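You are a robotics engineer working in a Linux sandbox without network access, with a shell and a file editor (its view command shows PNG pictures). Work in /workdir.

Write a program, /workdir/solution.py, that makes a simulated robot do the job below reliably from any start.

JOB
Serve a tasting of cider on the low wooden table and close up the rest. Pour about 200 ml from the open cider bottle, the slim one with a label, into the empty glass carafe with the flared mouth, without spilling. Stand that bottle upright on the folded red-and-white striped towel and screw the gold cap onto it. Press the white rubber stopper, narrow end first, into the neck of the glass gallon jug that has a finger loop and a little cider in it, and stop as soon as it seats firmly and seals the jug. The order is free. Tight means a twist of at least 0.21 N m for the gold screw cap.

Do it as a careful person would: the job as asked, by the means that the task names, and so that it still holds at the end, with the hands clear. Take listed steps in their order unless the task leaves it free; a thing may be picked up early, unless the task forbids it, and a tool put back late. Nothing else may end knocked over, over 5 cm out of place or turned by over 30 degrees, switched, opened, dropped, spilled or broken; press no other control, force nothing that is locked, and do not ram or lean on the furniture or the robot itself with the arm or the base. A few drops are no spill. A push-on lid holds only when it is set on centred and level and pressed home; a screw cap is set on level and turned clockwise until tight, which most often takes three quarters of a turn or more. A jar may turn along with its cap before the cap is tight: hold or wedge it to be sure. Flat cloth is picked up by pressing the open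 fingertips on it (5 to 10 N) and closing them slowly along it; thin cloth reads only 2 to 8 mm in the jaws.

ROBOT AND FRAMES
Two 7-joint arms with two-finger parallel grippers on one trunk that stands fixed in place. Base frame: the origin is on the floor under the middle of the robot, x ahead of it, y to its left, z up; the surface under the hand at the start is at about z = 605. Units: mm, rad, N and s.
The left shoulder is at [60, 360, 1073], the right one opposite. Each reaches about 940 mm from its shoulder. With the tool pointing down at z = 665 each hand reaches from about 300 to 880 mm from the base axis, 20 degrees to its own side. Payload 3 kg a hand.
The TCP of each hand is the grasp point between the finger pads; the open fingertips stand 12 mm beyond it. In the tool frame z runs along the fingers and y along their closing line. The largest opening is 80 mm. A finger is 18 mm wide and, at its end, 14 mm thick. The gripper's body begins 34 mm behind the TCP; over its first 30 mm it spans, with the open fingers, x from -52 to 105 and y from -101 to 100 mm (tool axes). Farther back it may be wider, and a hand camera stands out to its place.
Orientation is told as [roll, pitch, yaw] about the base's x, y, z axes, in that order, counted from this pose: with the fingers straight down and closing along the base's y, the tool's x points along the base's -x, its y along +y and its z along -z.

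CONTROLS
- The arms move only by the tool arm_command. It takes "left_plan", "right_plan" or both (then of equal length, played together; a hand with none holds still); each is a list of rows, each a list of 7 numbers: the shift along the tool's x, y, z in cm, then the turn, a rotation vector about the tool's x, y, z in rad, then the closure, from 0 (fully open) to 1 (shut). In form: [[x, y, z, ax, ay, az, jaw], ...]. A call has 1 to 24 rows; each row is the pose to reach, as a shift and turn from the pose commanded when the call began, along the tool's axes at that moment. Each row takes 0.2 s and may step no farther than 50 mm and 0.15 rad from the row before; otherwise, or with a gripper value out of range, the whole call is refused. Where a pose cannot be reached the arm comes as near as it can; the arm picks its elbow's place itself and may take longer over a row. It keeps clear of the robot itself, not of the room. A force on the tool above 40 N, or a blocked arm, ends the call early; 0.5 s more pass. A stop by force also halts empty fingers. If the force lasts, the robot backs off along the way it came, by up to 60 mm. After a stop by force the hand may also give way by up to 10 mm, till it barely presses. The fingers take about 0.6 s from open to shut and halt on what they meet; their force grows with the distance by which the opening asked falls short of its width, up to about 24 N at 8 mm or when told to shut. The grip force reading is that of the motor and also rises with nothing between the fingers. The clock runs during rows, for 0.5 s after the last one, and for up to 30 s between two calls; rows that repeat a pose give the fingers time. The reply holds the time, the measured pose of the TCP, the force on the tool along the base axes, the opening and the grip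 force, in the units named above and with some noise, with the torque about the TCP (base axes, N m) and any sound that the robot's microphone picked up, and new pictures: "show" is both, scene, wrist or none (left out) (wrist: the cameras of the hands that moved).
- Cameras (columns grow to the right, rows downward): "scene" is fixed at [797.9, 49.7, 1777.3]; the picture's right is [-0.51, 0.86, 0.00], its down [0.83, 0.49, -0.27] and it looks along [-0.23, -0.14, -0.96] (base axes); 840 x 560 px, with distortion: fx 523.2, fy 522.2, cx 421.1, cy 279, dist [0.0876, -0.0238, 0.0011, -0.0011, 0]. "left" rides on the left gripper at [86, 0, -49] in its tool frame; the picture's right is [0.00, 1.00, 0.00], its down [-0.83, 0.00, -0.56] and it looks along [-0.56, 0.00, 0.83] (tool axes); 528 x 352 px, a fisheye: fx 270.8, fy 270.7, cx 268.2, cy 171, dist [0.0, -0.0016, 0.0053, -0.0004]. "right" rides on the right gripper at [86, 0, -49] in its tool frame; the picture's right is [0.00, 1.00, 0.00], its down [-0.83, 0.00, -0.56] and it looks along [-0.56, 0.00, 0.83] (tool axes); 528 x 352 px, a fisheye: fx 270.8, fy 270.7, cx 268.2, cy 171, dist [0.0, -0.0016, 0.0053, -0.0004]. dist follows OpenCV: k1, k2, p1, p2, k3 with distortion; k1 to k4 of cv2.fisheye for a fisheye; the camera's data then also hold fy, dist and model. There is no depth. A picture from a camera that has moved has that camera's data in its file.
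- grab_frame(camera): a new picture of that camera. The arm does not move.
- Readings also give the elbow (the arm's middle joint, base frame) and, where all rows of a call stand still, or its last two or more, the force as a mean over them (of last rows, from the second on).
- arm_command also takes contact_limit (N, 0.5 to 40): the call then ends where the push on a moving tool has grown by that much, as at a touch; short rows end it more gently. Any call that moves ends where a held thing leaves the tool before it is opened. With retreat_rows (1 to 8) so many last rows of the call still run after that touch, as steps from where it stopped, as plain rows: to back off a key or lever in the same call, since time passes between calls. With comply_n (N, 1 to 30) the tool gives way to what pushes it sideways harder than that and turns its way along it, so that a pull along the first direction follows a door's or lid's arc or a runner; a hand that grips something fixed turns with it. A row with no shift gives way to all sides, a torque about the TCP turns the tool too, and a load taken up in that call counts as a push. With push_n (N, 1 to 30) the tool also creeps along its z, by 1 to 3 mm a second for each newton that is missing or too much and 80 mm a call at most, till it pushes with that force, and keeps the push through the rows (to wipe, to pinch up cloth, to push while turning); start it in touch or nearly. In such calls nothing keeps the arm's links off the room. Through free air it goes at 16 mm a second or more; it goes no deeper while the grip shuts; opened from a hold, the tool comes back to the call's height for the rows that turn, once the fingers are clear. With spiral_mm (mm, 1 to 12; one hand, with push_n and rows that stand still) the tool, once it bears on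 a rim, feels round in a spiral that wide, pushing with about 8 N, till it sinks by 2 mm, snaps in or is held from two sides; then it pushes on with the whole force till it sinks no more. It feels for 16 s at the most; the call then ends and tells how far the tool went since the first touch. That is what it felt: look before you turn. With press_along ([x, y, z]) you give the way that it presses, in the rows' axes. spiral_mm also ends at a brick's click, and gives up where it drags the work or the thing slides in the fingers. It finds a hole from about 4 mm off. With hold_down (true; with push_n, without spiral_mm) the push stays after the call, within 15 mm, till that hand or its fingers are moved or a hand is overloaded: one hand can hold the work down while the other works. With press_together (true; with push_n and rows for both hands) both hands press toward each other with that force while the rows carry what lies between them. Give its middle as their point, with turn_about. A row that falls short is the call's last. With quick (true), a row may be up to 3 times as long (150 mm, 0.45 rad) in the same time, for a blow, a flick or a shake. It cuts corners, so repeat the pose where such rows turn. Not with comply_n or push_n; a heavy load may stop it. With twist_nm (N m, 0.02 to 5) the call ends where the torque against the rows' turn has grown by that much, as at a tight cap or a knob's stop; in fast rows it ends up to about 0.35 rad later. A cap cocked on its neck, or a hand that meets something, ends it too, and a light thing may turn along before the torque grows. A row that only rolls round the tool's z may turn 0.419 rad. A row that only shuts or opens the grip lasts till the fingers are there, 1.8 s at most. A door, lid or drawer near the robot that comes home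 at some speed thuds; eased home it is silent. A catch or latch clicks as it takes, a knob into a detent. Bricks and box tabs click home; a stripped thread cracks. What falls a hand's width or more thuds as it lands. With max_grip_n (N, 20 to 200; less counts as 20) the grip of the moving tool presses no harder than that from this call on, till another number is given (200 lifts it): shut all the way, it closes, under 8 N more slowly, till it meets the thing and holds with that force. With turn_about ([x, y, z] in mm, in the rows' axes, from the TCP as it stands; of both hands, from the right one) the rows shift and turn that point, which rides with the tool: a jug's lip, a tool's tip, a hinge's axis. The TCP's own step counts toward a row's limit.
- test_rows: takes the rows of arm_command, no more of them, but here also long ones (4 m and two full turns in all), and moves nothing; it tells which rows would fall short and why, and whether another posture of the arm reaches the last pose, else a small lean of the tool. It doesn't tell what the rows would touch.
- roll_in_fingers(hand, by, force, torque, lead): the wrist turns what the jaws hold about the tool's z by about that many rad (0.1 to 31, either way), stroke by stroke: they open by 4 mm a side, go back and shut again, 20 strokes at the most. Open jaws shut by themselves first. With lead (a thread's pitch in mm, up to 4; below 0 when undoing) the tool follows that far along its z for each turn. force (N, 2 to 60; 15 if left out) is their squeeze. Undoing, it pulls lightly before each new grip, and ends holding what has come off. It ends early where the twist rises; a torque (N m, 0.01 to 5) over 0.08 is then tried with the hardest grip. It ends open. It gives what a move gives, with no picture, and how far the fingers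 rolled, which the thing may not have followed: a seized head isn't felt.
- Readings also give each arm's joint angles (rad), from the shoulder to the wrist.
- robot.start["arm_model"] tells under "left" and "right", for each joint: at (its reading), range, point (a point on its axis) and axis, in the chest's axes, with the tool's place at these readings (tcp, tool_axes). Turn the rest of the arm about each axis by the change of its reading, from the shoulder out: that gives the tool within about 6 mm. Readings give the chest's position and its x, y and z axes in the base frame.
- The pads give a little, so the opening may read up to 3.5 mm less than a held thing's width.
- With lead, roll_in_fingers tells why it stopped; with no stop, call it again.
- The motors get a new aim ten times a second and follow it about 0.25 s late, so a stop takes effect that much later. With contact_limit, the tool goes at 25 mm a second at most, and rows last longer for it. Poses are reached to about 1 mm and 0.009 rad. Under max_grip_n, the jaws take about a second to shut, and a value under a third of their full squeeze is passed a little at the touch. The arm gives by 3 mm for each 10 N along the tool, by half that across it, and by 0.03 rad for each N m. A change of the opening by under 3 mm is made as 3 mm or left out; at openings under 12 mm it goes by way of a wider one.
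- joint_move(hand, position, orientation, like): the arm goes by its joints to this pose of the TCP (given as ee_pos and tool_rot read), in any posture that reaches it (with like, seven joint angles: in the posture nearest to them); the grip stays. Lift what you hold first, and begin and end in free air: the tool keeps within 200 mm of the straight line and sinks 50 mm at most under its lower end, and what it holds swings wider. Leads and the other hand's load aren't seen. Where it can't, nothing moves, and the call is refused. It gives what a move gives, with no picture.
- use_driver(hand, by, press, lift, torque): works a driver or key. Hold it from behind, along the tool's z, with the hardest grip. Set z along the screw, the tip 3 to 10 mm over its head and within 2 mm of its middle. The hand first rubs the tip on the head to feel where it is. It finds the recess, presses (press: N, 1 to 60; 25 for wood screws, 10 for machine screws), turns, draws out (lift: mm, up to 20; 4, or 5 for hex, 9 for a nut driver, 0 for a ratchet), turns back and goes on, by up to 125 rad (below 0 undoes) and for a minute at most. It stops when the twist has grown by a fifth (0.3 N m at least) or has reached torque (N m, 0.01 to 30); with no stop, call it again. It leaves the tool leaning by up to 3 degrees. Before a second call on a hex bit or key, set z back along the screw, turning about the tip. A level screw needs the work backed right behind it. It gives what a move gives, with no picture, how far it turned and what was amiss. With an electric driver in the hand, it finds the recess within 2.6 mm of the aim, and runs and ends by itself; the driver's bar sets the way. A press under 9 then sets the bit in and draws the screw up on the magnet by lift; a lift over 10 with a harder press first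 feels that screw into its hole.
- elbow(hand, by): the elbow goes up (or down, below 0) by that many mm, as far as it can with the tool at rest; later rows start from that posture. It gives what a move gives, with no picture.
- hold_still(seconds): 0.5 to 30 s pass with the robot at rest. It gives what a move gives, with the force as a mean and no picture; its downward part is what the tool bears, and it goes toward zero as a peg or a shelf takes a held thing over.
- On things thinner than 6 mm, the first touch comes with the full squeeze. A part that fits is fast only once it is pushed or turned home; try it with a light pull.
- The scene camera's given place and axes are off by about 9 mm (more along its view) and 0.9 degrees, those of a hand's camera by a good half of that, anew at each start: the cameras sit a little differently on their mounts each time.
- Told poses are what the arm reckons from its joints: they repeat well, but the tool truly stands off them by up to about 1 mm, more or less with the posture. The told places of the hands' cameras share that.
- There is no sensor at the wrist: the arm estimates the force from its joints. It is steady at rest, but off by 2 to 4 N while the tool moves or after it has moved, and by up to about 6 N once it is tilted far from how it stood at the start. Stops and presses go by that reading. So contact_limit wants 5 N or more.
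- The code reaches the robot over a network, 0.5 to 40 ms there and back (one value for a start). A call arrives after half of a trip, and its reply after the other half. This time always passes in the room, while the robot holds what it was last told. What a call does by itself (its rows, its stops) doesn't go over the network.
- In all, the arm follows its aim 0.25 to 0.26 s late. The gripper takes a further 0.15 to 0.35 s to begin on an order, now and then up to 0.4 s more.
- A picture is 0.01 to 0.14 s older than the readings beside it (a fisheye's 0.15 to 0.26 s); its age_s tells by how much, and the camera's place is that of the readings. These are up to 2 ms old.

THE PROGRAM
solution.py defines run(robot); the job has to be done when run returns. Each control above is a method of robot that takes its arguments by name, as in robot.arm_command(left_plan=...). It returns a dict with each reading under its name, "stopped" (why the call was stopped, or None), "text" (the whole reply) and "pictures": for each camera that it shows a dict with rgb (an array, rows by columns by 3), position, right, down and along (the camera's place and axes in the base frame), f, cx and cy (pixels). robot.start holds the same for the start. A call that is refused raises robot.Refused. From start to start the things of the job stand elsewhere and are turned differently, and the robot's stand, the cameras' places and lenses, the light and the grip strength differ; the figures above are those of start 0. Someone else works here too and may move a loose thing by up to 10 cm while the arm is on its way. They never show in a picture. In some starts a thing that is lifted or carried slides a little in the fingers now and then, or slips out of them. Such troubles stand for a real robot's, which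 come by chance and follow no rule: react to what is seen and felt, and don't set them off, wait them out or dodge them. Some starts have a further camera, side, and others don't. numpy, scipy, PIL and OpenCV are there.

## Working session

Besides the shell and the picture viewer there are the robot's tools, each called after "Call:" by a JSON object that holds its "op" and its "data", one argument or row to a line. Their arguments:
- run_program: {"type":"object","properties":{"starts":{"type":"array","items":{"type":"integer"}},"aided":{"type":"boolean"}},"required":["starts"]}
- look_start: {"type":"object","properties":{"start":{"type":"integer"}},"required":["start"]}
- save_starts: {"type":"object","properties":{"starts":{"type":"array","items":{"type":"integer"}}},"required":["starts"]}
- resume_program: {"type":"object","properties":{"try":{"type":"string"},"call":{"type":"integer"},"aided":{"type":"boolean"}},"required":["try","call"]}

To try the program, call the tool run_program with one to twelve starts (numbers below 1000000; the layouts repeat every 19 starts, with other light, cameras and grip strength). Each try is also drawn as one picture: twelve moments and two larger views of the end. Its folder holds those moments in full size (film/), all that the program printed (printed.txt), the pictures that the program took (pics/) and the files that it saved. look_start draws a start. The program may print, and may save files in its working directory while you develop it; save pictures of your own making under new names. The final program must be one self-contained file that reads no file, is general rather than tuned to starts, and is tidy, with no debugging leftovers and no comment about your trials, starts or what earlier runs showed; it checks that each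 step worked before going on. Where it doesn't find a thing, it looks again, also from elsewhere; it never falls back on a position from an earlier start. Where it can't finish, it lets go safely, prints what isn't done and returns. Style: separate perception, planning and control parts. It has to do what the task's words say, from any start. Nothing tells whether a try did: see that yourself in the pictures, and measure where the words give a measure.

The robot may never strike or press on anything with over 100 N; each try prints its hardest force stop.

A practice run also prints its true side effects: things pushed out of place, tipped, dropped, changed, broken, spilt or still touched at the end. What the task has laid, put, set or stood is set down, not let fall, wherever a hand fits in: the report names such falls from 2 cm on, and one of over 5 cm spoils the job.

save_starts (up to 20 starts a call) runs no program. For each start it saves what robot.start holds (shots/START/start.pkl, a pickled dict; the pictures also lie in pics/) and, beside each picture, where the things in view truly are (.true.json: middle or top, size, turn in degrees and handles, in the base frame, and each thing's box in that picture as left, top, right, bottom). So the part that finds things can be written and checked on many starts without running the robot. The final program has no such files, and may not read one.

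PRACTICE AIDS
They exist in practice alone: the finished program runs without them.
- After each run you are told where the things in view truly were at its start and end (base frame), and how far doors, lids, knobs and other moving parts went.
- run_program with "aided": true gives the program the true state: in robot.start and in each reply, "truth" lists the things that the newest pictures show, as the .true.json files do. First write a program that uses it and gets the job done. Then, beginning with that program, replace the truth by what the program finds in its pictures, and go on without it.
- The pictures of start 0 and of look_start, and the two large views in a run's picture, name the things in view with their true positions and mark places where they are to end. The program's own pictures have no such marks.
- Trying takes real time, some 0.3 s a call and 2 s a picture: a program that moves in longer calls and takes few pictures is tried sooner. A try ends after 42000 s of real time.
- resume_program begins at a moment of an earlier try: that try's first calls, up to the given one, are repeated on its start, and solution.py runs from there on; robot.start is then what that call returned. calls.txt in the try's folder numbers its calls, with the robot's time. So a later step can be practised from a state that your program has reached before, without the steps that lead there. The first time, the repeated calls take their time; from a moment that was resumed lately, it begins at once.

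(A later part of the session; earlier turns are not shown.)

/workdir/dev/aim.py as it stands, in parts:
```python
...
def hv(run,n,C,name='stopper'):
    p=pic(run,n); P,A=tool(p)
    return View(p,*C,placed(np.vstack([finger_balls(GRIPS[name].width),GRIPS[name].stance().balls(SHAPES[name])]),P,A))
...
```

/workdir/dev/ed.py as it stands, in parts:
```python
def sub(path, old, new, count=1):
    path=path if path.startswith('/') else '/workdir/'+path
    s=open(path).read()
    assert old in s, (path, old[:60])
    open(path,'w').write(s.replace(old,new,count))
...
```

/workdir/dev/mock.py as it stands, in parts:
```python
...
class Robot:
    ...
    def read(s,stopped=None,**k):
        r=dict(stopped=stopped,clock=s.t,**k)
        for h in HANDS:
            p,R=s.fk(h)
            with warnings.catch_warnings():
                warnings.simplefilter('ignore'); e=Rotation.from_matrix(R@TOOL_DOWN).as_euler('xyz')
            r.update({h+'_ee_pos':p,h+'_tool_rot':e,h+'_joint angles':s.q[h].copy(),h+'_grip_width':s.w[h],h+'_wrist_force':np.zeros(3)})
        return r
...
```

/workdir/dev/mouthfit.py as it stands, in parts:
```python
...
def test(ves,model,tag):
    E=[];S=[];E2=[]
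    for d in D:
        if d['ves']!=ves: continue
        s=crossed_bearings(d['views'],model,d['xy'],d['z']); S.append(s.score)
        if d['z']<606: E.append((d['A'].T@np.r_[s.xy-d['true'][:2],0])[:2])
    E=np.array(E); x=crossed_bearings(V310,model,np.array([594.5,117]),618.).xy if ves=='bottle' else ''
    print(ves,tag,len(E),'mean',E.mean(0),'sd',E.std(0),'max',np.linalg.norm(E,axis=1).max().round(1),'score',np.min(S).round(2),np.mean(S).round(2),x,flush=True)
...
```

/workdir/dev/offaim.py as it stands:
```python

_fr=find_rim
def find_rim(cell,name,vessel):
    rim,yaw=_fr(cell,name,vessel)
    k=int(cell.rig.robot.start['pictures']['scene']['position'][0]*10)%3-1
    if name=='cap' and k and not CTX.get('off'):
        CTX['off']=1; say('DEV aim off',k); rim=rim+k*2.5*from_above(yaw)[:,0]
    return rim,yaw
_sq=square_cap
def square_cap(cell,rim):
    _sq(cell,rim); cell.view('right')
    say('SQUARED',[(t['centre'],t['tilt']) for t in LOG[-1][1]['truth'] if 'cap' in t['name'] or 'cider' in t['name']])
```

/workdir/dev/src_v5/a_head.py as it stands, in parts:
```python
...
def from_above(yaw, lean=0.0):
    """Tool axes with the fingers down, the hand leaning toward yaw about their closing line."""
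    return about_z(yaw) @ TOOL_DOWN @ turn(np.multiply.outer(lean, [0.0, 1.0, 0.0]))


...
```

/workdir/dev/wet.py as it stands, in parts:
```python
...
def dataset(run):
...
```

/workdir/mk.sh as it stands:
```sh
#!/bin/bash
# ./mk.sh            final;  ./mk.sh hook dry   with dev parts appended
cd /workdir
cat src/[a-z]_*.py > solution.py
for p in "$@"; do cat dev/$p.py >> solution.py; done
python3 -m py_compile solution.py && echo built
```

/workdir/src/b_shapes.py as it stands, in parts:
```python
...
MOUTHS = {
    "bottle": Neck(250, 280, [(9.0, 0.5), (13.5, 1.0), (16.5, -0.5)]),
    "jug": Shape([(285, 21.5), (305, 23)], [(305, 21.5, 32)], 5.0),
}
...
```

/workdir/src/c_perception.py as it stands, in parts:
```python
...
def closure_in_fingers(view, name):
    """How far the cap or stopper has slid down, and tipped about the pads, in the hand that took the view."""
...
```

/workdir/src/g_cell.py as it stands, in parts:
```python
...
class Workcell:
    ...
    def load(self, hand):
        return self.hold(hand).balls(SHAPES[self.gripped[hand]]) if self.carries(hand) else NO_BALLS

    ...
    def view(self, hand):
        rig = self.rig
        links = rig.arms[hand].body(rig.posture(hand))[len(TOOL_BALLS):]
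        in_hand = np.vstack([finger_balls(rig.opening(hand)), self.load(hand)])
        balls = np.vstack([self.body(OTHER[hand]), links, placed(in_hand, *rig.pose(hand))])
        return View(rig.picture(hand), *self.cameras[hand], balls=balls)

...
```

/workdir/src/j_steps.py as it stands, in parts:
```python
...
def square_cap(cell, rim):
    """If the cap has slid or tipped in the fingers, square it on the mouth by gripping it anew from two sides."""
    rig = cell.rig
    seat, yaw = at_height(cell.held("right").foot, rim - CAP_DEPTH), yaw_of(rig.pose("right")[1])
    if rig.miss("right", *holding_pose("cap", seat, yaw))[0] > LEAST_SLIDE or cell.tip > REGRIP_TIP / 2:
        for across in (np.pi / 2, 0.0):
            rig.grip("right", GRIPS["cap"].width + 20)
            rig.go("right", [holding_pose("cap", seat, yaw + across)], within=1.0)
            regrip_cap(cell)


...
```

```bash
cd /workdir; python3 - <<'EOF'
exec(open('/workdir/dev/ed.py').read())
sub('src/j_steps.py','yaw + across','yaw - across')
open('dev/offaim.py','w').write('''

_fr=find_rim
def find_rim(cell,name,vessel):
    rim,yaw=_fr(cell,name,vessel)
    h=int(cell.rig.robot.start['pictures']['scene']['position'][0]*10)
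    k=(-1 if h%3 else 1) if name=='cap' else (h//3)%3-1
    if k and not CTX.get('off'+name):
        CTX['off'+name]=1; say('DEV aim off',name,k); rim=rim+k*(2.8 if name=='cap' else 3.5)*from_above(yaw)[:,0]
    return rim,yaw
_sq=square_cap
def square_cap(cell,rim):
    _sq(cell,rim); cell.view('right')
    say('SQUARED',[(t['centre'],t['tilt']) for t in LOG[-1][1]['truth'] if 'cap' in t['name'] or 'cider' in t['name']])
''')
EOF
cat > /tmp/t.py <<'EOF'
exec(open('/workdir/dev/mouthfit.py').read().split("if __name__=='__main__':\n  test")[0])
test('bottle',MOUTHS['bottle'],'new'); test('jug',MOUTHS['jug'],'new')
for n in ('260','266','268','276'): print(closure_in_fingers(hv('035_start310',n+'_right',dataset('035_start310')['cal'],'cap'),'cap'))
import json
h=int(json.load(open('runs/035_start310/pics/000_scene.json'))['position'][0]*10); print(h%3,(h//3)%3-1)
EOF
python3 /tmp/t.py; ./mk.sh hook dry offaim
```

```text
bottle new 32 mean [ 0.46 -0.13] sd [0.72 0.84] max 2.4 score 1.82 2.34 [592.25 117.1 ]
jug new 35 mean [0.17 0.16] sd [0.56 0.4 ] max 1.8 score 1.16 1.41 
(np.float64(-0.30000000000000004), np.float64(0.0))
(np.float64(-0.8), np.float64(0.0))
(np.float64(-3.8), np.float64(0.5585053606381855))
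(np.float64(4.2), np.float64(0.0))
0 0
built
```

```bash
cd /workdir; sed -i 's/k=(-1 if h%3 else 1)/k=(1 if h%3==1 else -1)/' dev/offaim.py; ./mk.sh hook dry offaim
```

```text
built
```

Call:
{"op": "run_program", "data": {
  "starts": [310,211,215,253,203,230,231,232,233,235,236,237],
  "aided": true
}}

```text
start 310: the program ran to its end; ended at 375 s after 236 calls; force stops 0; side effects: none; picture: runs/036_start310/film.png
truly, at the start (base frame, mm): dry cider bottle middle [522.0, -32.0, 745.0], turned 92.0 degrees; carafe middle [564.0, -144.0, 730.0], turned -74.0 degrees; folded tea towel middle [595.0, 116.0, 613.0], turned 173.0 degrees; gallon jug with bung middle [549.0, -337.0, 757.0], turned -170.0 degrees
truly, at the end (base frame, mm): dry cider bottle middle [590.0, 122.0, 758.0], turned 100.0 degrees; carafe middle [564.0, -144.0, 730.0], turned -74.0 degrees; folded tea towel middle [597.0, 112.0, 612.0], turned 173.0 degrees; gallon jug with bung middle [549.0, -337.0, 757.0], turned -170.0 degrees; rubber bung middle [549.0, -337.0, 914.0], turned 61.0 degrees; gold screw cap middle [590.0, 122.0, 893.0], turned -29.0 degrees
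The carafe holds about 200 ml.

start 211: the program ran to its end; ended at 550 s after 357 calls; force stops 1, the hardest at 40 N; side effects: none; picture: runs/036_start211/film.png
truly, at the start (base frame, mm): dry cider bottle middle [483.0, 158.0, 745.0], turned -74.0 degrees; carafe middle [718.0, 41.0, 730.0], turned 93.0 degrees; folded tea towel middle [802.0, 236.0, 613.0], turned 172.0 degrees; gallon jug with bung middle [683.0, -247.0, 757.0], turned 39.0 degrees
truly, at the end (base frame, mm): dry cider bottle middle [797.0, 233.0, 758.0], turned -9.0 degrees; carafe middle [718.0, 41.0, 730.0], turned 93.0 degrees; folded tea towel middle [802.0, 236.0, 611.0], turned 172.0 degrees; gallon jug with bung middle [683.0, -247.0, 757.0], turned 39.0 degrees; rubber bung middle [683.0, -247.0, 914.0], turned -156.0 degrees; gold screw cap middle [797.0, 233.0, 893.0], turned -168.0 degrees
Starting afresh: the right hand met something on its way.
Starting afresh: the stopper slipped out of the fingers.
Starting afresh: the stopper did not stay in place.
The carafe holds about 200 ml.

start 215: the program ran to its end; ended at 387 s after 249 calls; force stops 0; side effects: none; picture: runs/036_start215/film.png
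truly, at the start (base frame, mm): dry cider bottle middle [522.0, -32.0, 745.0], turned 92.0 degrees; carafe middle [564.0, -144.0, 730.0], turned -74.0 degrees; folded tea towel middle [595.0, 116.0, 613.0], turned 173.0 degrees; gallon jug with bung middle [549.0, -337.0, 757.0], turned -170.0 degrees
truly, at the end (base frame, mm): dry cider bottle middle [591.0, 123.0, 758.0], turned 94.0 degrees; carafe middle [564.0, -144.0, 730.0], turned -74.0 degrees; folded tea towel middle [597.0, 113.0, 612.0], turned 173.0 degrees; gallon jug with bung middle [549.0, -337.0, 757.0], turned -170.0 degrees; rubber bung middle [549.0, -337.0, 914.0], turned 62.0 degrees; gold screw cap middle [591.0, 123.0, 893.0], turned 169.0 degrees
The carafe holds about 200 ml.

start 253: the program ran to its end; ended at 351 s after 230 calls; force stops 0; side effects: none; picture: runs/036_start253/film.png
truly, at the start (base frame, mm): dry cider bottle middle [522.0, -32.0, 745.0], turned 92.0 degrees; carafe middle [564.0, -144.0, 730.0], turned -74.0 degrees; folded tea towel middle [595.0, 116.0, 613.0], turned 173.0 degrees; gallon jug with bung middle [549.0, -337.0, 757.0], turned -170.0 degrees
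truly, at the end (base frame, mm): dry cider bottle middle [589.0, 125.0, 758.0], turned 100.0 degrees; carafe middle [564.0, -144.0, 730.0], turned -74.0 degrees; folded tea towel middle [597.0, 113.0, 611.0], turned 173.0 degrees; gallon jug with bung middle [549.0, -337.0, 757.0], turned -170.0 degrees; rubber bung middle [549.0, -337.0, 914.0], turned 61.0 degrees; gold screw cap middle [589.0, 125.0, 893.0], turned 168.0 degrees
The carafe holds about 200 ml.

start 203: the program ran to its end; ended at 389 s after 242 calls; force stops 0; side effects: none; picture: runs/036_start203/film.png
truly, at the start (base frame, mm): dry cider bottle middle [419.0, 205.0, 745.0], turned 73.0 degrees; carafe middle [578.0, 87.0, 730.0], turned 25.0 degrees; folded tea towel middle [702.0, 287.0, 613.0], turned -39.0 degrees; gallon jug with bung middle [547.0, -111.0, 757.0], turned -20.0 degrees
truly, at the end (base frame, mm): dry cider bottle middle [701.0, 281.0, 757.0], turned 143.0 degrees; carafe middle [578.0, 87.0, 730.0], turned 25.0 degrees; folded tea towel middle [702.0, 287.0, 611.0], turned -39.0 degrees; gallon jug with bung middle [547.0, -111.0, 757.0], turned -21.0 degrees; gold screw cap middle [701.0, 281.0, 893.0], turned 159.0 degrees; rubber bung middle [547.0, -111.0, 914.0], turned 78.0 degrees
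The carafe holds about 200 ml.

start 230: the program ran to its end; ended at 374 s after 244 calls; force stops 0; side effects: none; picture: runs/036_start230/film.png
truly, at the start (base frame, mm): dry cider bottle middle [483.0, 158.0, 745.0], turned -74.0 degrees; carafe middle [718.0, 41.0, 730.0], turned 93.0 degrees; folded tea towel middle [802.0, 236.0, 613.0], turned 172.0 degrees; gallon jug with bung middle [683.0, -247.0, 757.0], turned 39.0 degrees
truly, at the end (base frame, mm): dry cider bottle middle [800.0, 238.0, 758.0], turned -24.0 degrees; carafe middle [718.0, 41.0, 730.0], turned 93.0 degrees; folded tea towel middle [802.0, 236.0, 611.0], turned 172.0 degrees; gallon jug with bung middle [683.0, -247.0, 757.0], turned 39.0 degrees; rubber bung middle [683.0, -247.0, 914.0], turned 62.0 degrees; gold screw cap middle [800.0, 238.0, 893.0], turned -154.0 degrees
The carafe holds about 200 ml.

start 231: the program ran to its end; ended at 524 s after 336 calls; force stops 0; side effects: none; picture: runs/036_start231/film.png
truly, at the start (base frame, mm): dry cider bottle middle [610.0, 247.0, 745.0], turned -122.0 degrees; carafe middle [637.0, -90.0, 730.0], turned 177.0 degrees; folded tea towel middle [836.0, 193.0, 613.0], turned 57.0 degrees; gallon jug with bung middle [648.0, -347.0, 757.0], turned 166.0 degrees
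truly, at the end (base frame, mm): dry cider bottle middle [833.0, 194.0, 758.0], turned -76.0 degrees; carafe middle [637.0, -90.0, 730.0], turned 177.0 degrees; folded tea towel middle [836.0, 193.0, 611.0], turned 57.0 degrees; gallon jug with bung middle [648.0, -347.0, 757.0], turned 166.0 degrees; rubber bung middle [648.0, -347.0, 914.0], turned -53.0 degrees; gold screw cap middle [833.0, 194.0, 893.0], turned 161.0 degrees
Starting afresh: the right hand met something on its way.
Starting afresh: the stopper is not where it was.
The carafe holds about 200 ml.

start 232: the program ran to its end; ended at 448 s after 284 calls; force stops 0; side effects: jug bung/cap tipped; jug bung/cap on the floor; picture: runs/036_start232/film.png
truly, at the start (base frame, mm): dry cider bottle middle [562.0, 260.0, 745.0], turned 91.0 degrees; carafe middle [654.0, -3.0, 730.0], turned -159.0 degrees; folded tea towel middle [842.0, 209.0, 613.0], turned -68.0 degrees; gallon jug with bung middle [685.0, -188.0, 757.0], turned 107.0 degrees
truly, at the end (base frame, mm): dry cider bottle middle [837.0, 210.0, 758.0], turned 138.0 degrees; carafe middle [654.0, -3.0, 730.0], turned -159.0 degrees; folded tea towel middle [842.0, 209.0, 611.0], turned -68.0 degrees; gallon jug with bung middle [685.0, -188.0, 757.0], turned 107.0 degrees; gold screw cap middle [837.0, 210.0, 893.0], turned 162.0 degrees
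Starting afresh: the right hand met something on its way.
Starting afresh: the stopper is not where it was.
Starting afresh: the stopper was not found.
Starting afresh: the stopper was not found.
Starting afresh: the stopper was not found.
Not done: sealing the jug, as the stopper is nowhere to be seen on the table.
The carafe holds about 200 ml.

start 233: the program ran to its end; ended at 376 s after 239 calls; force stops 0; side effects: none; picture: runs/036_start233/film.png
truly, at the start (base frame, mm): dry cider bottle middle [370.0, 182.0, 745.0], turned 143.0 degrees; carafe middle [669.0, 16.0, 730.0], turned 153.0 degrees; folded tea towel middle [815.0, 231.0, 613.0], turned -107.0 degrees; gallon jug with bung middle [393.0, -252.0, 757.0], turned 42.0 degrees
truly, at the end (base frame, mm): dry cider bottle middle [812.0, 233.0, 758.0], turned -128.0 degrees; carafe middle [669.0, 16.0, 730.0], turned 153.0 degrees; folded tea towel middle [815.0, 231.0, 611.0], turned -107.0 degrees; gallon jug with bung middle [393.0, -252.0, 757.0], turned 42.0 degrees; rubber bung middle [393.0, -252.0, 914.0], turned 60.0 degrees; gold screw cap middle [812.0, 233.0, 893.0], turned -175.0 degrees
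The carafe holds about 200 ml.

start 235: the program ran to its end; ended at 394 s after 258 calls; force stops 0; side effects: none; picture: runs/036_start235/film.png
truly, at the start (base frame, mm): dry cider bottle middle [528.0, 143.0, 745.0], turned -116.0 degrees; carafe middle [544.0, 9.0, 730.0], turned 29.0 degrees; folded tea towel middle [808.0, 183.0, 613.0], turned 18.0 degrees; gallon jug with bung middle [399.0, -299.0, 757.0], turned -69.0 degrees
truly, at the end (base frame, mm): dry cider bottle middle [806.0, 181.0, 758.0], turned -63.0 degrees; carafe middle [544.0, 9.0, 730.0], turned 29.0 degrees; folded tea towel middle [808.0, 183.0, 611.0], turned 18.0 degrees; gallon jug with bung middle [399.0, -299.0, 757.0], turned -69.0 degrees; rubber bung middle [399.0, -299.0, 914.0], turned 65.0 degrees; gold screw cap middle [806.0, 181.0, 893.0], turned -180.0 degrees
The carafe holds about 200 ml.

start 236: the program ran to its end; ended at 372 s after 254 calls; force stops 0; side effects: none; picture: runs/036_start236/film.png
truly, at the start (base frame, mm): dry cider bottle middle [524.0, 179.0, 745.0], turned 33.0 degrees; carafe middle [654.0, -63.0, 730.0], turned 6.0 degrees; folded tea towel middle [775.0, 272.0, 613.0], turned 170.0 degrees; gallon jug with bung middle [719.0, -329.0, 757.0], turned -4.0 degrees
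truly, at the end (base frame, mm): dry cider bottle middle [770.0, 275.0, 758.0], turned 75.0 degrees; carafe middle [654.0, -63.0, 730.0], turned 6.0 degrees; folded tea towel middle [775.0, 272.0, 611.0], turned 170.0 degrees; gallon jug with bung middle [719.0, -329.0, 757.0], turned -4.0 degrees; rubber bung middle [719.0, -329.0, 914.0], turned 52.0 degrees; gold screw cap middle [770.0, 275.0, 893.0], turned 158.0 degrees
The carafe holds about 200 ml.

start 237: the program ran to its end; ended at 377 s after 246 calls; force stops 0; side effects: none; picture: runs/036_start237/film.png
truly, at the start (base frame, mm): dry cider bottle middle [406.0, 62.0, 745.0], turned 168.0 degrees; carafe middle [655.0, -104.0, 730.0], turned -38.0 degrees; folded tea towel middle [778.0, 193.0, 613.0], turned -170.0 degrees; gallon jug with bung middle [620.0, -404.0, 757.0], turned 75.0 degrees
truly, at the end (base frame, mm): dry cider bottle middle [774.0, 193.0, 758.0], turned -131.0 degrees; carafe middle [655.0, -104.0, 730.0], turned -38.0 degrees; folded tea towel middle [778.0, 193.0, 611.0], turned -170.0 degrees; gallon jug with bung middle [620.0, -404.0, 757.0], turned 75.0 degrees; rubber bung middle [620.0, -404.0, 914.0], turned 30.0 degrees; gold screw cap middle [774.0, 193.0, 893.0], turned 130.0 degrees
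The carafe holds about 200 ml.
```

```bash
cd /workdir; for s in 232 231 211; do echo == $s; sed -n '/survey/,/stopper_jug  cpu\|serve/p' runs/036_start$s/trace.txt | grep -v "sweep<survey" | cut -c1-270 | head -42; done
```

```text
== 232
[  54.0 #33] survey {'carboy': [966.8, -119.2], 'jug': [685.8, -187.8], 'carafe': [653.5, -3.5], 'bottle': [562.5, 258.5], 'towel': [838.0, 208.0], 'stopper': [430.0, -132.5], 'cap': [450.0, 30.0]} cpu 30.6
[  86.4 #38] TRUE stopper None -> [ 430. -130.  622.] tilt 0 [605.0, 638.0] tcp [ 558.  345. 1124.] [ 430. -133. 1000.] view<review<inspect_closure<take_closure<stopper_jug
[  86.4 #38] TRUE cap None -> [450.  30. 613.] tilt 0 [605.0, 621.0] tcp [ 558.  345. 1124.] [ 430. -133. 1000.] view<review<inspect_closure<take_closure<stopper_jug
[  89.9 #42] confirm ('stopper', array([ 434.5, -128. ]), np.float32(1.02)) cpu 0.0
[  89.9 #42] closure_attitude ('stopper', array([ 430.5 , -130.5 ,  621.25]), array([ 0., -8.]), 0.8) cpu 0.2
[  93.2 #45] confirm ('stopper', array([ 437.5, -128.5]), np.float32(1.02)) cpu 0.0
[  93.2 #45] closure_attitude ('stopper', array([ 429.5 , -130.5 ,  621.25]), array([  0., -11.]), 0.79) cpu 0.3
[  99.8 #49] take_hold ('stopper', True, 38.6, 40.1, array([ 429.7, -130.7,  633.1])) cpu 0.0
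[ 101.5 #51] TRUE hold stopper [ 0.3 -0.8 11. ] tilt 0 z [655.0, 689.0]
[ 101.5 #51] closure_in_fingers ('stopper', np.float64(0.7), 4) cpu 0.3
[ 101.5 #51] take_closure  cpu 2.1
[ 104.9 #52] arm_command glide<go<rise<find_rim<find_rim STOP stopped in row 13 (right hand): the held thing left the tool; the commanded pose is now th HEARD thud [ 557.4  345.1 1124.2] [ 430.9 -130.9 1000.2] {}
[ 104.9 #52] !! set_on_mouth the right hand met something on its way
[ 104.9 #52] !! stopper_jug the right hand met something on its way
[ 104.9 #53] closure_in_fingers ('stopper', np.float64(-4.3), 28) cpu 0.3
[ 108.6 #54] joint_move swing<enter<put_closure_down<take_closure<stopper_jug STOP  HEARD thud, thud, thud [ 557.5  345.3 1124.2] [ 469.6 -139.3 1000. ] {}
[ 116.6 #56] arm_command glide<lower<put_closure_down<take_closure<stopper_jug STOP stopped in row 20 (right hand): the force on the tool changed by as much as was asked; the HEARD None [ 557.4  345.3 1124.2] [ 473.1 -140.5  617.2] {}
[ 117.6 #57] arm_command glide<lower<put_closure_down<take_closure<stopper_jug STOP stopped in row 2 (right hand): the force on the tool changed by as much as was asked; the  HEARD None [ 557.5  345.3 1124.2] [ 472.6 -140.6  617.2] {}
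[ 117.6 #57] lower (True, array([ 472.6, -140.6,  617.2])) cpu 0.0
[ 121.5 #59] put_closure_down  cpu 2.2
[ 131.0 #67] !! confirm the stopper is not where it was
[ 131.0 #67] !! take_closure the stopper is not where it was
[ 131.0 #67] !! stopper_jug the stopper is not where it was
[ 133.3 #68] plan_lookout (479, np.float64(0.0)) cpu 0.3
[ 138.9 #73] plan_lookout (484, np.float64(0.0)) cpu 0.2
[ 148.4 #80] plan_lookout (456, np.float64(24.115074718052636)) cpu 0.2
[ 161.0 #89] plan_lookout (486, np.float64(76.54429156886424)) cpu 0.2
[ 166.8 #94] plan_lookout (506, np.float64(83.08445652781171)) cpu 0.2
[ 174.3 #100] !! locate the stopper was not found
[ 175.5 #101] !! take_closure the stopper was not found
[ 175.5 #101] !! stopper_jug the stopper was not found
[ 175.5 #101] plan_lookout (448, np.float64(69.64576805476572)) cpu 0.2
[ 179.6 #105] plan_lookout (453, np.float64(101.36534556395651)) cpu 0.2
[ 188.8 #112] TRUE carboy None -> [ 967. -119.  819.] tilt 0 [605.0, 1033.0] tcp [ 557.  345. 1124.] [769. -20. 979.] view<settled_view<locate<regroup
[ 189.7 #113] plan_lookout (429, np.float64(143.02203038283335)) cpu 0.2
[ 196.1 #118] !! locate the stopper was not found
[ 197.2 #119] !! take_closure the stopper is nowhere to be seen on the table
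[ 197.2 #119] !! stopper_jug the stopper is nowhere to be seen on the table
[ 197.2 #119] empty_hands  cpu 0.0
[ 200.0 #121] plan_pour (40, array([12.65]), array([0.62])) cpu 1.1
[ 206.3 #127] confirm ('bottle', array([562.75, 256.75]), np.float64(0.85)) cpu 0.0
[ 210.2 #131] confirm ('bottle', array([562.5, 259.5]), np.float64(0.92)) cpu 0.0
== 231
[  52.6 #33] survey {'carboy': [967.2, -118.8], 'jug': [647.5, -345.5], 'carafe': [636.0, -89.8], 'bottle': [609.0, 245.2], 'towel': [834.0, 192.0], 'stopper': [430.0, -132.5], 'cap': [450.0, 30.0]} cpu 31.5
[  86.0 #38] TRUE stopper None -> [ 430. -130.  622.] tilt 0 [605.0, 638.0] tcp [ 557.  345. 1124.] [ 430. -133. 1000.] view<review<inspect_closure<take_closure<stopper_jug
[  86.0 #38] TRUE cap None -> [450.  30. 613.] tilt 0 [605.0, 621.0] tcp [ 557.  345. 1124.] [ 430. -133. 1000.] view<review<inspect_closure<take_closure<stopper_jug
[  89.5 #42] confirm ('stopper', array([ 434.5, -128. ]), np.float32(1.02)) cpu 0.0
[  89.5 #42] closure_attitude ('stopper', array([ 430.  , -130.5 ,  621.25]), array([  0., -11.]), 0.78) cpu 0.3
[  93.0 #45] confirm ('stopper', array([ 434.5, -123.5]), np.float32(1.02)) cpu 0.0
[  93.0 #45] closure_attitude ('stopper', array([ 429.5 , -131.  ,  621.25]), array([  0., -11.]), 0.76) cpu 0.2
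[  99.0 #49] take_hold ('stopper', True, 38.1, 42.7, array([ 429. , -130.7,  633.2])) cpu 0.0
[ 100.7 #51] TRUE hold stopper [-1.3  0.4 14.8] tilt 0 z [651.0, 685.0]
[ 100.7 #51] closure_in_fingers ('stopper', np.float64(5.2), 0) cpu 0.3
[ 102.8 #52] arm_command glide<go<rise<put_closure_down<take_closure STOP stopped in row 7 (right hand): the held thing left the tool; the commanded pose is now the HEARD thud [ 557.1  345.3 1124. ] [ 428.8 -130.2  844.6] {}
[ 102.8 #52] !! put_closure_down the right hand met something on its way
[ 102.8 #52] !! take_closure the right hand met something on its way
[ 102.8 #52] !! stopper_jug the right hand met something on its way
[ 102.8 #53] TRUE hold stopper [ 33.5  -6.  220.4] tilt 85 z [596.0, 652.0]
[ 102.8 #53] closure_in_fingers ('stopper', np.float64(-4.3), 20) cpu 0.3
[ 117.0 #57] arm_command glide<lower<put_closure_down<take_closure<stopper_jug STOP stopped in row 20 (right hand): the force on the tool changed by as much as was asked; the HEARD None [ 557.1  345.2 1124. ] [425.  129.5 616.9] {}
[ 118.0 #58] arm_command glide<lower<put_closure_down<take_closure<stopper_jug STOP stopped in row 2 (right hand): the force on the tool changed by as much as was asked; the  HEARD None [ 557.2  345.2 1124. ] [424.9 129.5 616.9] {}
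[ 118.0 #58] lower (True, array([424.9, 129.5, 616.9])) cpu 0.0
[ 121.7 #60] put_closure_down  cpu 2.3
[ 131.1 #68] !! confirm the stopper is not where it was
[ 131.1 #68] !! take_closure the stopper is not where it was
[ 131.1 #68] !! stopper_jug the stopper is not where it was
[ 133.5 #69] plan_lookout (463, np.float64(0.0)) cpu 0.2
[ 138.4 #74] plan_lookout (453, np.float64(0.0)) cpu 0.2
[ 146.8 #81] plan_lookout (444, np.float64(14.557550470963037)) cpu 0.2
[ 159.1 #89] locate ('stopper', array([ 407.5, -160. ])) cpu 1.2
[ 171.3 #99] confirm ('stopper', array([ 404.5, -155.5]), np.float32(0.98)) cpu 0.0
[ 171.3 #99] closure_attitude ('stopper', array([ 404. , -156. ,  622.3]), array([ 83., 229.]), 0.69) cpu 0.3
[ 175.4 #102] confirm ('stopper', array([ 403.5, -161.5]), np.float32(0.77)) cpu 0.0
[ 175.4 #102] closure_attitude ('stopper', array([ 405. , -155. ,  622.3]), array([ 83., 225.]), 0.64) cpu 0.3
[ 193.8 #112] take_hold ('stopper', True, 36.9, 43.1, array([ 405.7, -155.1,  626.7])) cpu 0.0
[ 195.8 #114] TRUE hold stopper [-1.  -0.1  2.7] tilt 86 z [651.0, 708.0]
[ 195.8 #114] closure_in_fingers ('stopper', np.float64(-7.3), 20) cpu 0.3
[ 211.8 #119] arm_command glide<lower<put_closure_down<take_closure<stopper_jug STOP stopped in row 16 (right hand): the force on the tool changed by as much as was asked; the HEARD None [ 557.3  345.3 1123.9] [ 425.8 -140.2  624. ] {}
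[ 213.0 #120] arm_command glide<lower<put_closure_down<take_closure<stopper_jug STOP stopped in row 4 (right hand): the force on the tool changed by as much as was asked; the  HEARD None [ 557.3  345.3 1123.9] [ 425.7 -140.   623.8] {}
[ 213.0 #120] lower (True, array([ 425.7, -140. ,  623.8])) cpu 0.0
[ 216.6 #122] put_closure_down  cpu 2.2
[ 223.9 #127] TRUE stopper [ 406. -154.  680.] -> [ 425. -143.  622.] tilt 0 [605.0, 638.0] tcp [ 557.  345. 1124.] [ 426. -141. 1000.] view<review<inspect_closure<take_closure<stopper_jug
[ 227.3 #131] confirm ('stopper', array([ 429.5, -145.5]), np.float32(1.02)) cpu 0.0
[ 227.3 #131] closure_attitude ('stopper', array([ 424.5 , -144.  ,  621.25]), array([ 0., -4.]), 0.78) cpu 0.2
[ 230.8 #134] confirm ('stopper', array([ 431.5, -147. ]), np.float32(1.02)) cpu 0.0
== 211
[  52.5 #33] survey {'carboy': [965.5, -69.2], 'jug': [682.0, -246.2], 'carafe': [716.5, 39.5], 'bottle': [483.5, 156.5], 'towel': [798.0, 232.0], 'stopper': [430.0, -82.5], 'cap': [450.0, 77.5]} cpu 29.3
[  84.8 #38] TRUE cap None -> [450.  80. 613.] tilt 0 [605.0, 621.0] tcp [ 557.  345. 1124.] [ 430.  -84. 1000.] view<review<inspect_closure<take_closure<stopper_jug
[  89.1 #42] confirm ('stopper', array([434.5, -75.5]), np.float32(0.99)) cpu 0.0
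[  89.1 #42] closure_attitude ('stopper', array([430.  , -80.  , 621.25]), array([ 0., 11.]), 0.75) cpu 0.3
[  92.6 #45] confirm ('stopper', array([437. , -75.5]), np.float32(1.0)) cpu 0.0
[  92.6 #45] closure_attitude ('stopper', array([428.5 , -80.5 , 621.25]), array([ 0., -8.]), 0.73) cpu 0.3
[ 100.4 #51] take_hold ('stopper', True, 37.7, 21.1, array([428.4, -80.1, 633.1])) cpu 0.0
[ 102.1 #53] TRUE hold stopper [-1.5 -0.5 11.7] tilt 0 z [655.0, 688.0]
[ 102.1 #53] closure_in_fingers ('stopper', np.float64(2.2), 0) cpu 0.3
[ 102.1 #53] take_closure  cpu 2.4
[ 105.3 #54] arm_command glide<go<rise<find_rim<find_rim STOP stopped in row 12 (right hand): the held thing left the tool; the commanded pose is now th HEARD thud [ 556.6  345.1 1123.7] [428.6 -81.6 974.2] {}
[ 105.3 #54] !! set_on_mouth the right hand met something on its way
[ 105.3 #54] !! stopper_jug the right hand met something on its way
[ 107.8 #56] plan_lookout (446, np.float64(0.0)) cpu 0.3
[ 113.5 #61] TRUE stopper [430. -80. 671.] -> [504. -47. 622.] tilt 180 [605.0, 638.0] tcp [ 557.  345. 1124.] [ 496. -266.  947.] view<settled_view<locate<regroup
[ 113.5 #61] locate ('stopper', array([501.1, -44.1])) cpu 0.3
[ 121.9 #69] confirm ('stopper', array([500.6, -44.6]), np.float32(0.76)) cpu 0.0
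[ 121.9 #69] closure_attitude ('stopper', array([500.1 , -45.6 , 621.25]), array([180.,   8.]), 0.72) cpu 0.3
[ 126.1 #72] confirm ('stopper', array([497.1, -38.6]), np.float32(0.79)) cpu 0.0
[ 126.1 #72] closure_attitude ('stopper', array([502.6 , -46.1 , 621.25]), array([180.,   0.]), 0.75) cpu 0.2
[ 141.6 #80] take_hold ('stopper', True, 37.1, 20.9, array([502.7, -46.3, 625.7])) cpu 0.0
[ 143.3 #82] TRUE hold stopper [ 2.6 -0.2  3.2] tilt 180 z [660.0, 694.0]
[ 143.3 #82] closure_in_fingers ('stopper', np.float64(-6.8), 32) cpu 0.4
[ 159.3 #87] arm_command glide<lower<put_closure_down<take_closure<stopper_jug STOP stopped in row 14 (right hand): the force on the tool changed by as much as was asked; the HEARD None [ 556.9  345.2 1123.5] [ 424.7 -183.5  629.5] {}
[ 160.5 #88] arm_command glide<lower<put_closure_down<take_closure<stopper_jug STOP stopped in row 3 (right hand): the force on the tool changed by as much as was asked; the  HEARD None [ 556.9  345.2 1123.5] [ 424.8 -183.5  629.4] {}
[ 160.5 #88] lower (True, array([ 424.8, -183.5,  629.4])) cpu 0.0
[ 164.1 #90] put_closure_down  cpu 2.3
[ 171.6 #95] TRUE stopper [503. -47. 677.] -> [ 437. -192.  624.] tilt 86 [599.0, 648.0] tcp [ 557.  345. 1124.] [ 425. -185. 1000.] view<review<inspect_closure<take_closure<stopper_jug
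[ 175.2 #99] confirm ('stopper', array([ 432. , -190.5]), np.float32(0.75)) cpu 0.0
[ 175.2 #99] closure_attitude ('stopper', array([ 438. , -189.5,  622.3]), array([ 83., 236.]), 0.62) cpu 0.3
[ 178.7 #102] confirm ('stopper', array([ 442.5, -182.5]), np.float32(0.92)) cpu 0.0
[ 178.7 #102] closure_attitude ('stopper', array([ 437. , -190. ,  622.3]), array([ 83., 232.]), 0.67) cpu 0.3
[ 193.9 #109] take_hold ('stopper', True, 38.1, 20.8, array([ 437.2, -189.5,  626.4])) cpu 0.0
[ 195.6 #111] TRUE hold stopper [ 3.1 -1.   1.6] tilt 86 z [653.0, 702.0]
[ 195.6 #111] closure_in_fingers ('stopper', np.float64(9.2), 32) cpu 0.3
[ 212.8 #117] arm_command glide<lower<put_closure_down<take_closure<stopper_jug STOP stopped in row 16 (right hand): the force on the tool changed by as much as was asked; the HEARD None [ 556.9  345.2 1123.5] [ 471.7 -140.   625.1] {}
[ 214.0 #118] arm_command glide<lower<put_closure_down<take_closure<stopper_jug STOP stopped in row 3 (right hand): the force on the tool changed by as much as was asked; the  HEARD None [ 556.9  345.2 1123.5] [ 471.6 -139.8  625. ] {}
[ 214.0 #118] lower (True, array([ 471.6, -139.8,  625. ])) cpu 0.0
[ 217.6 #120] put_closure_down  cpu 2.1
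[ 225.6 #125] TRUE stopper [ 437. -192.  678.] -> [ 471. -139.  622.] tilt 0 [605.0, 638.0] tcp [ 557.  345. 1124.] [ 470. -140. 1001.] view<review<inspect_closure<take_closure<stopper_jug
[ 229.2 #129] confirm ('stopper', array([ 474.5, -133. ]), np.float32(0.99)) cpu 0.0
[ 229.2 #129] closure_attitude ('stopper', array([ 472.  , -138.5 ,  621.25]), array([ 0., 11.]), 0.75) cpu 0.3
```

```bash
cd /workdir; for s in 310 211 215 253 203 230 231 232 233 235 236 237; do echo == $s; grep "DEV aim\|feel_for\|closure_in_f\|regrip_cap\|SQUARED\|!! \|roll_in" runs/036_start$s/trace.txt | sed 's/STOP.*HEARD//' | cut -c1-200; done
```

```text
== 310
[ 100.8 #52] closure_in_fingers ('stopper', np.float64(0.2), 4) cpu 0.3
[ 295.1 #207] DEV aim off cap -1
[ 306.7 #215] arm_command feel_for_mouth<set_on_mouth<cap_bottle  None [590.5 122.  744.9] [590.7 116.9 904.7] {}
[ 306.7 #216] closure_in_fingers ('cap', np.float64(-1.3), 4) cpu 0.3
[ 306.7 #217] SQUARED [([592.0, 119.0, 760.0], 1), ([591.0, 117.0, 899.0], 6)]
[ 350.6 #219] roll_in_fingers screw_tight<cap_bottle  None [589.7 122.5 744.2] [592.6 118.4 902.5] {'fingers rolled': 0.541, 'strokes': 2}
[ 352.2 #220] regrip_cap 31.4 cpu 0.0
== 211
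[ 102.1 #53] closure_in_fingers ('stopper', np.float64(2.2), 0) cpu 0.3
[ 105.3 #54] !! set_on_mouth the right hand met something on its way
[ 105.3 #54] !! stopper_jug the right hand met something on its way
[ 143.3 #82] closure_in_fingers ('stopper', np.float64(-6.8), 32) cpu 0.4
[ 195.6 #111] closure_in_fingers ('stopper', np.float64(9.2), 32) cpu 0.3
[ 239.2 #137] closure_in_fingers ('stopper', np.float64(-5.8), 28) cpu 0.3
[ 264.6 #149] !! take_closure the stopper did not stay in place
[ 264.6 #149] !! stopper_jug the stopper did not stay in place
[ 287.4 #170] closure_in_fingers ('stopper', np.float64(2.2), 0) cpu 0.3
[ 290.9 #172] closure_in_fingers ('stopper', np.float64(2.2), 0) cpu 0.3
[ 478.2 #319] DEV aim off cap 1
[ 486.2 #326] SQUARED [([561.0, 133.0, 745.0], 0), ([561.0, 133.0, 883.0], 0)]
[ 511.9 #327] roll_in_fingers screw_tight<cap_bottle  None [561.7 136.  735.6] [561.4 131.1 887.2] {'fingers rolled': 4.276, 'strokes': 4}
[ 513.4 #328] regrip_cap 31.6 cpu 0.0
== 215
[ 122.8 #69] DEV aim off stopper 1
[ 137.2 #74] arm_command feel_for_mouth<set_on_mouth<stopper_jug  None [ 557.   345.  1123.5] [ 549.9 -337.5  924.9] {}
[ 315.2 #218] DEV aim off cap -1
[ 342.0 #228] closure_in_fingers ('cap', np.float64(-5.3), 0) cpu 0.3
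[ 342.0 #229] SQUARED [([593.0, 120.0, 761.0], 3), ([596.0, 114.0, 899.0], 3)]
[ 359.6 #230] roll_in_fingers screw_tight<cap_bottle  None [590.9 122.4 750.2] [596.4 114.7 899.3] {'fingers rolled': 3.944, 'strokes': 3}
[ 361.6 #231] regrip_cap 32.4 cpu 0.0
== 253
[  99.6 #50] closure_in_fingers ('stopper', np.float64(0.2), 4) cpu 0.3
[ 131.9 #76] closure_in_fingers ('stopper', np.float64(-0.3), 4) cpu 0.3
[ 293.1 #202] DEV aim off cap 1
[ 305.9 #209] arm_command feel_for_mouth<set_on_mouth<cap_bottle  None [591.8 122.1 751.5] [596.8 116.1 905. ] {}
[ 305.9 #210] closure_in_fingers ('cap', np.float64(-2.3), 0) cpu 0.3
[ 305.9 #211] SQUARED [([593.0, 120.0, 761.0], 2), ([596.0, 116.0, 900.0], 2)]
[ 323.9 #212] roll_in_fingers screw_tight<cap_bottle  None [590.4 123.7 750. ] [597.2 115.8 900.7] {'fingers rolled': 4.067, 'strokes': 3}
[ 325.6 #213] regrip_cap 31.3 cpu 0.0
== 203
[ 100.7 #51] closure_in_fingers ('stopper', np.float64(0.2), 4) cpu 0.3
[ 121.7 #69] DEV aim off stopper -1
[ 144.2 #76] arm_command feel_for_mouth<set_on_mouth<stopper_jug  None [ 557.   345.3 1123.8] [ 547.5 -113.6  925.3] {}
[ 144.2 #77] closure_in_fingers ('stopper', np.float64(-1.3), 4) cpu 0.3
[ 308.2 #201] DEV aim off cap -1
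[ 322.4 #209] arm_command feel_for_mouth<set_on_mouth<cap_bottle  None [557.4 224.3 735.8] [558.9 220.4 888.9] {}
[ 322.4 #211] SQUARED [([558.0, 221.0, 745.0], 0), ([558.0, 221.0, 883.0], 0)]
[ 350.6 #212] roll_in_fingers screw_tight<cap_bottle  None [557.  224.4 735.8] [558.5 220.5 885.5] {'fingers rolled': 4.8, 'strokes': 4}
[ 352.1 #213] regrip_cap 31.4 cpu 0.0
== 230
[ 297.1 #207] DEV aim off cap 1
[ 309.6 #212] arm_command feel_for_mouth<set_on_mouth<cap_bottle  None [562.5 134.6 735.7] [563.2 131.7 890.1] {}
[ 309.6 #214] SQUARED [([561.0, 132.0, 745.0], 0), ([561.0, 132.0, 883.0], 0)]
[ 336.6 #215] roll_in_fingers screw_tight<cap_bottle  None [562.7 134.8 735.8] [562.2 132.1 887.6] {'fingers rolled': 4.625, 'strokes': 4}
[ 338.1 #216] regrip_cap 31.5 cpu 0.0
== 231
[ 100.7 #51] closure_in_fingers ('stopper', np.float64(5.2), 0) cpu 0.3
[ 102.8 #52] !! put_closure_down the right hand met something on its way
[ 102.8 #52] !! take_closure the right hand met something on its way
[ 102.8 #52] !! stopper_jug the right hand met something on its way
[ 102.8 #53] closure_in_fingers ('stopper', np.float64(-4.3), 20) cpu 0.3
[ 131.1 #68] !! confirm the stopper is not where it was
[ 131.1 #68] !! take_closure the stopper is not where it was
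[ 131.1 #68] !! stopper_jug the stopper is not where it was
[ 195.8 #114] closure_in_fingers ('stopper', np.float64(-7.3), 20) cpu 0.3
[ 238.3 #139] closure_in_fingers ('stopper', np.float64(-0.3), 4) cpu 0.3
[ 260.5 #157] DEV aim off stopper 1
[ 276.9 #165] arm_command feel_for_mouth<set_on_mouth<stopper_jug  None [ 557.3  345.3 1124. ] [ 648.3 -347.3  924.9] {}
[ 440.3 #295] DEV aim off cap 1
[ 457.6 #303] arm_command feel_for_mouth<set_on_mouth<cap_bottle  None [556.6 136.  735. ] [557.9 133.8 890.3] {}
[ 457.6 #305] SQUARED [([558.0, 134.0, 745.0], 0), ([558.0, 134.0, 883.0], 0)]
[ 484.2 #306] roll_in_fingers screw_tight<cap_bottle  None [556.7 136.5 734.9] [558.1 132.8 886.5] {'fingers rolled': 4.608, 'strokes': 4}
[ 485.7 #307] regrip_cap 31.3 cpu 0.0
== 232
[ 101.5 #51] closure_in_fingers ('stopper', np.float64(0.7), 4) cpu 0.3
[ 104.9 #52] !! set_on_mouth the right hand met something on its way
[ 104.9 #52] !! stopper_jug the right hand met something on its way
[ 104.9 #53] closure_in_fingers ('stopper', np.float64(-4.3), 28) cpu 0.3
[ 131.0 #67] !! confirm the stopper is not where it was
[ 131.0 #67] !! take_closure the stopper is not where it was
[ 131.0 #67] !! stopper_jug the stopper is not where it was
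[ 174.3 #100] !! locate the stopper was not found
[ 175.5 #101] !! take_closure the stopper was not found
[ 175.5 #101] !! stopper_jug the stopper was not found
[ 196.1 #118] !! locate the stopper was not found
[ 197.2 #119] !! take_closure the stopper is nowhere to be seen on the table
[ 197.2 #119] !! stopper_jug the stopper is nowhere to be seen on the table
[ 338.1 #225] DEV aim off cap 1
[ 362.3 #231] arm_command feel_for_mouth<set_on_mouth<cap_bottle  None [557.4 134.  735. ] [558.6 131.7 889.7] {}
[ 362.3 #232] closure_in_fingers ('cap', np.float64(-1.8), 8) cpu 0.3
[ 371.0 #237] regrip_cap 31.6 cpu 0.0
[ 377.9 #240] regrip_cap 31.6 cpu 0.0
[ 377.9 #241] SQUARED [([558.0, 132.0, 745.0], 0), ([559.0, 131.0, 883.0], 0)]
[ 395.8 #242] roll_in_fingers screw_tight<cap_bottle  None [557.6 134.1 735. ] [558.5 131.9 886.4] {'fingers rolled': 3.84, 'strokes': 3}
[ 397.3 #243] regrip_cap 31.6 cpu 0.0
== 233
[ 102.0 #53] closure_in_fingers ('stopper', np.float64(1.2), 4) cpu 0.3
[ 105.5 #55] closure_in_fingers ('stopper', np.float64(0.2), 4) cpu 0.3
[ 122.9 #71] DEV aim off stopper 1
[ 138.1 #79] arm_command feel_for_mouth<set_on_mouth<stopper_jug  None [ 557.4  345.3 1123.9] [ 392.4 -252.1  925.8] {}
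[ 297.9 #202] DEV aim off cap -1
[ 309.3 #207] arm_command feel_for_mouth<set_on_mouth<cap_bottle  None [561.6  89.8 735.1] [561.   87.1 888.9] {}
[ 309.3 #209] SQUARED [([561.0, 87.0, 745.0], 0), ([561.0, 87.0, 883.0], 0)]
[ 337.1 #210] roll_in_fingers screw_tight<cap_bottle  None [561.5  89.4 735.1] [560.8  87.4 885.9] {'fingers rolled': 4.451, 'strokes': 4}
[ 338.8 #211] regrip_cap 31.6 cpu 0.0
== 235
[ 119.7 #68] DEV aim off stopper -1
[ 127.8 #75] closure_in_fingers ('stopper', np.float64(2.2), 0) cpu 0.3
[ 133.7 #76] arm_command feel_for_mouth<set_on_mouth<stopper_jug  None [ 557.2  345.  1123.7] [ 399.7 -298.9  926.5] {}
[ 287.3 #198] closure_in_fingers ('cap', np.float64(4.2), 0) cpu 0.3
[ 301.3 #211] DEV aim off cap -1
[ 301.3 #212] closure_in_fingers ('cap', np.float64(3.2), 0) cpu 0.3
[ 309.4 #218] closure_in_fingers ('cap', np.float64(2.7), 0) cpu 0.2
[ 314.1 #219] arm_command feel_for_mouth<set_on_mouth<cap_bottle  None [514.4 135.8 735.5] [515.5 132.9 893.3] {}
[ 314.1 #220] closure_in_fingers ('cap', np.float64(2.7), 0) cpu 0.3
[ 322.1 #224] regrip_cap 31.8 cpu 0.0
[ 329.3 #227] regrip_cap 31.4 cpu 0.0
[ 329.3 #228] SQUARED [([515.0, 133.0, 745.0], 0), ([515.0, 133.0, 883.0], 0)]
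[ 355.5 #229] roll_in_fingers screw_tight<cap_bottle  None [514.3 135.5 735.4] [515.3 132.9 885.7] {'fingers rolled': 4.433, 'strokes': 4}
[ 357.0 #230] regrip_cap 31.4 cpu 0.0
== 236
[  99.7 #53] closure_in_fingers ('stopper', np.float64(0.7), 4) cpu 0.3
[ 295.7 #213] DEV aim off cap 1
[ 314.3 #221] arm_command feel_for_mouth<set_on_mouth<cap_bottle  None [515.  134.8 735.5] [515.3 132.3 890.1] {}
[ 314.3 #223] SQUARED [([516.0, 132.0, 745.0], 0), ([516.0, 132.0, 883.0], 0)]
[ 332.4 #224] roll_in_fingers screw_tight<cap_bottle  None [515.1 135.  735.5] [515.6 132.7 887.5] {'fingers rolled': 4.224, 'strokes': 3}
[ 334.0 #225] regrip_cap 31.3 cpu 0.0
== 237
[ 121.7 #71] DEV aim off stopper 1
[ 135.9 #79] arm_command feel_for_mouth<set_on_mouth<stopper_jug  None [ 557.1  345.4 1123.9] [ 620.9 -403.8  925.2] {}
[ 299.0 #206] DEV aim off cap 1
[ 313.0 #214] arm_command feel_for_mouth<set_on_mouth<cap_bottle  None [557.5  89.3 734.6] [561.   85.5 889.5] {}
[ 313.0 #216] SQUARED [([559.0, 86.0, 745.0], 0), ([559.0, 86.0, 883.0], 0)]
[ 340.6 #217] roll_in_fingers screw_tight<cap_bottle  None [557.5  89.3 734.6] [559.7  85.6 886.3] {'fingers rolled': 4.817, 'strokes': 4}
[ 342.2 #218] regrip_cap 31.2 cpu 0.0
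```

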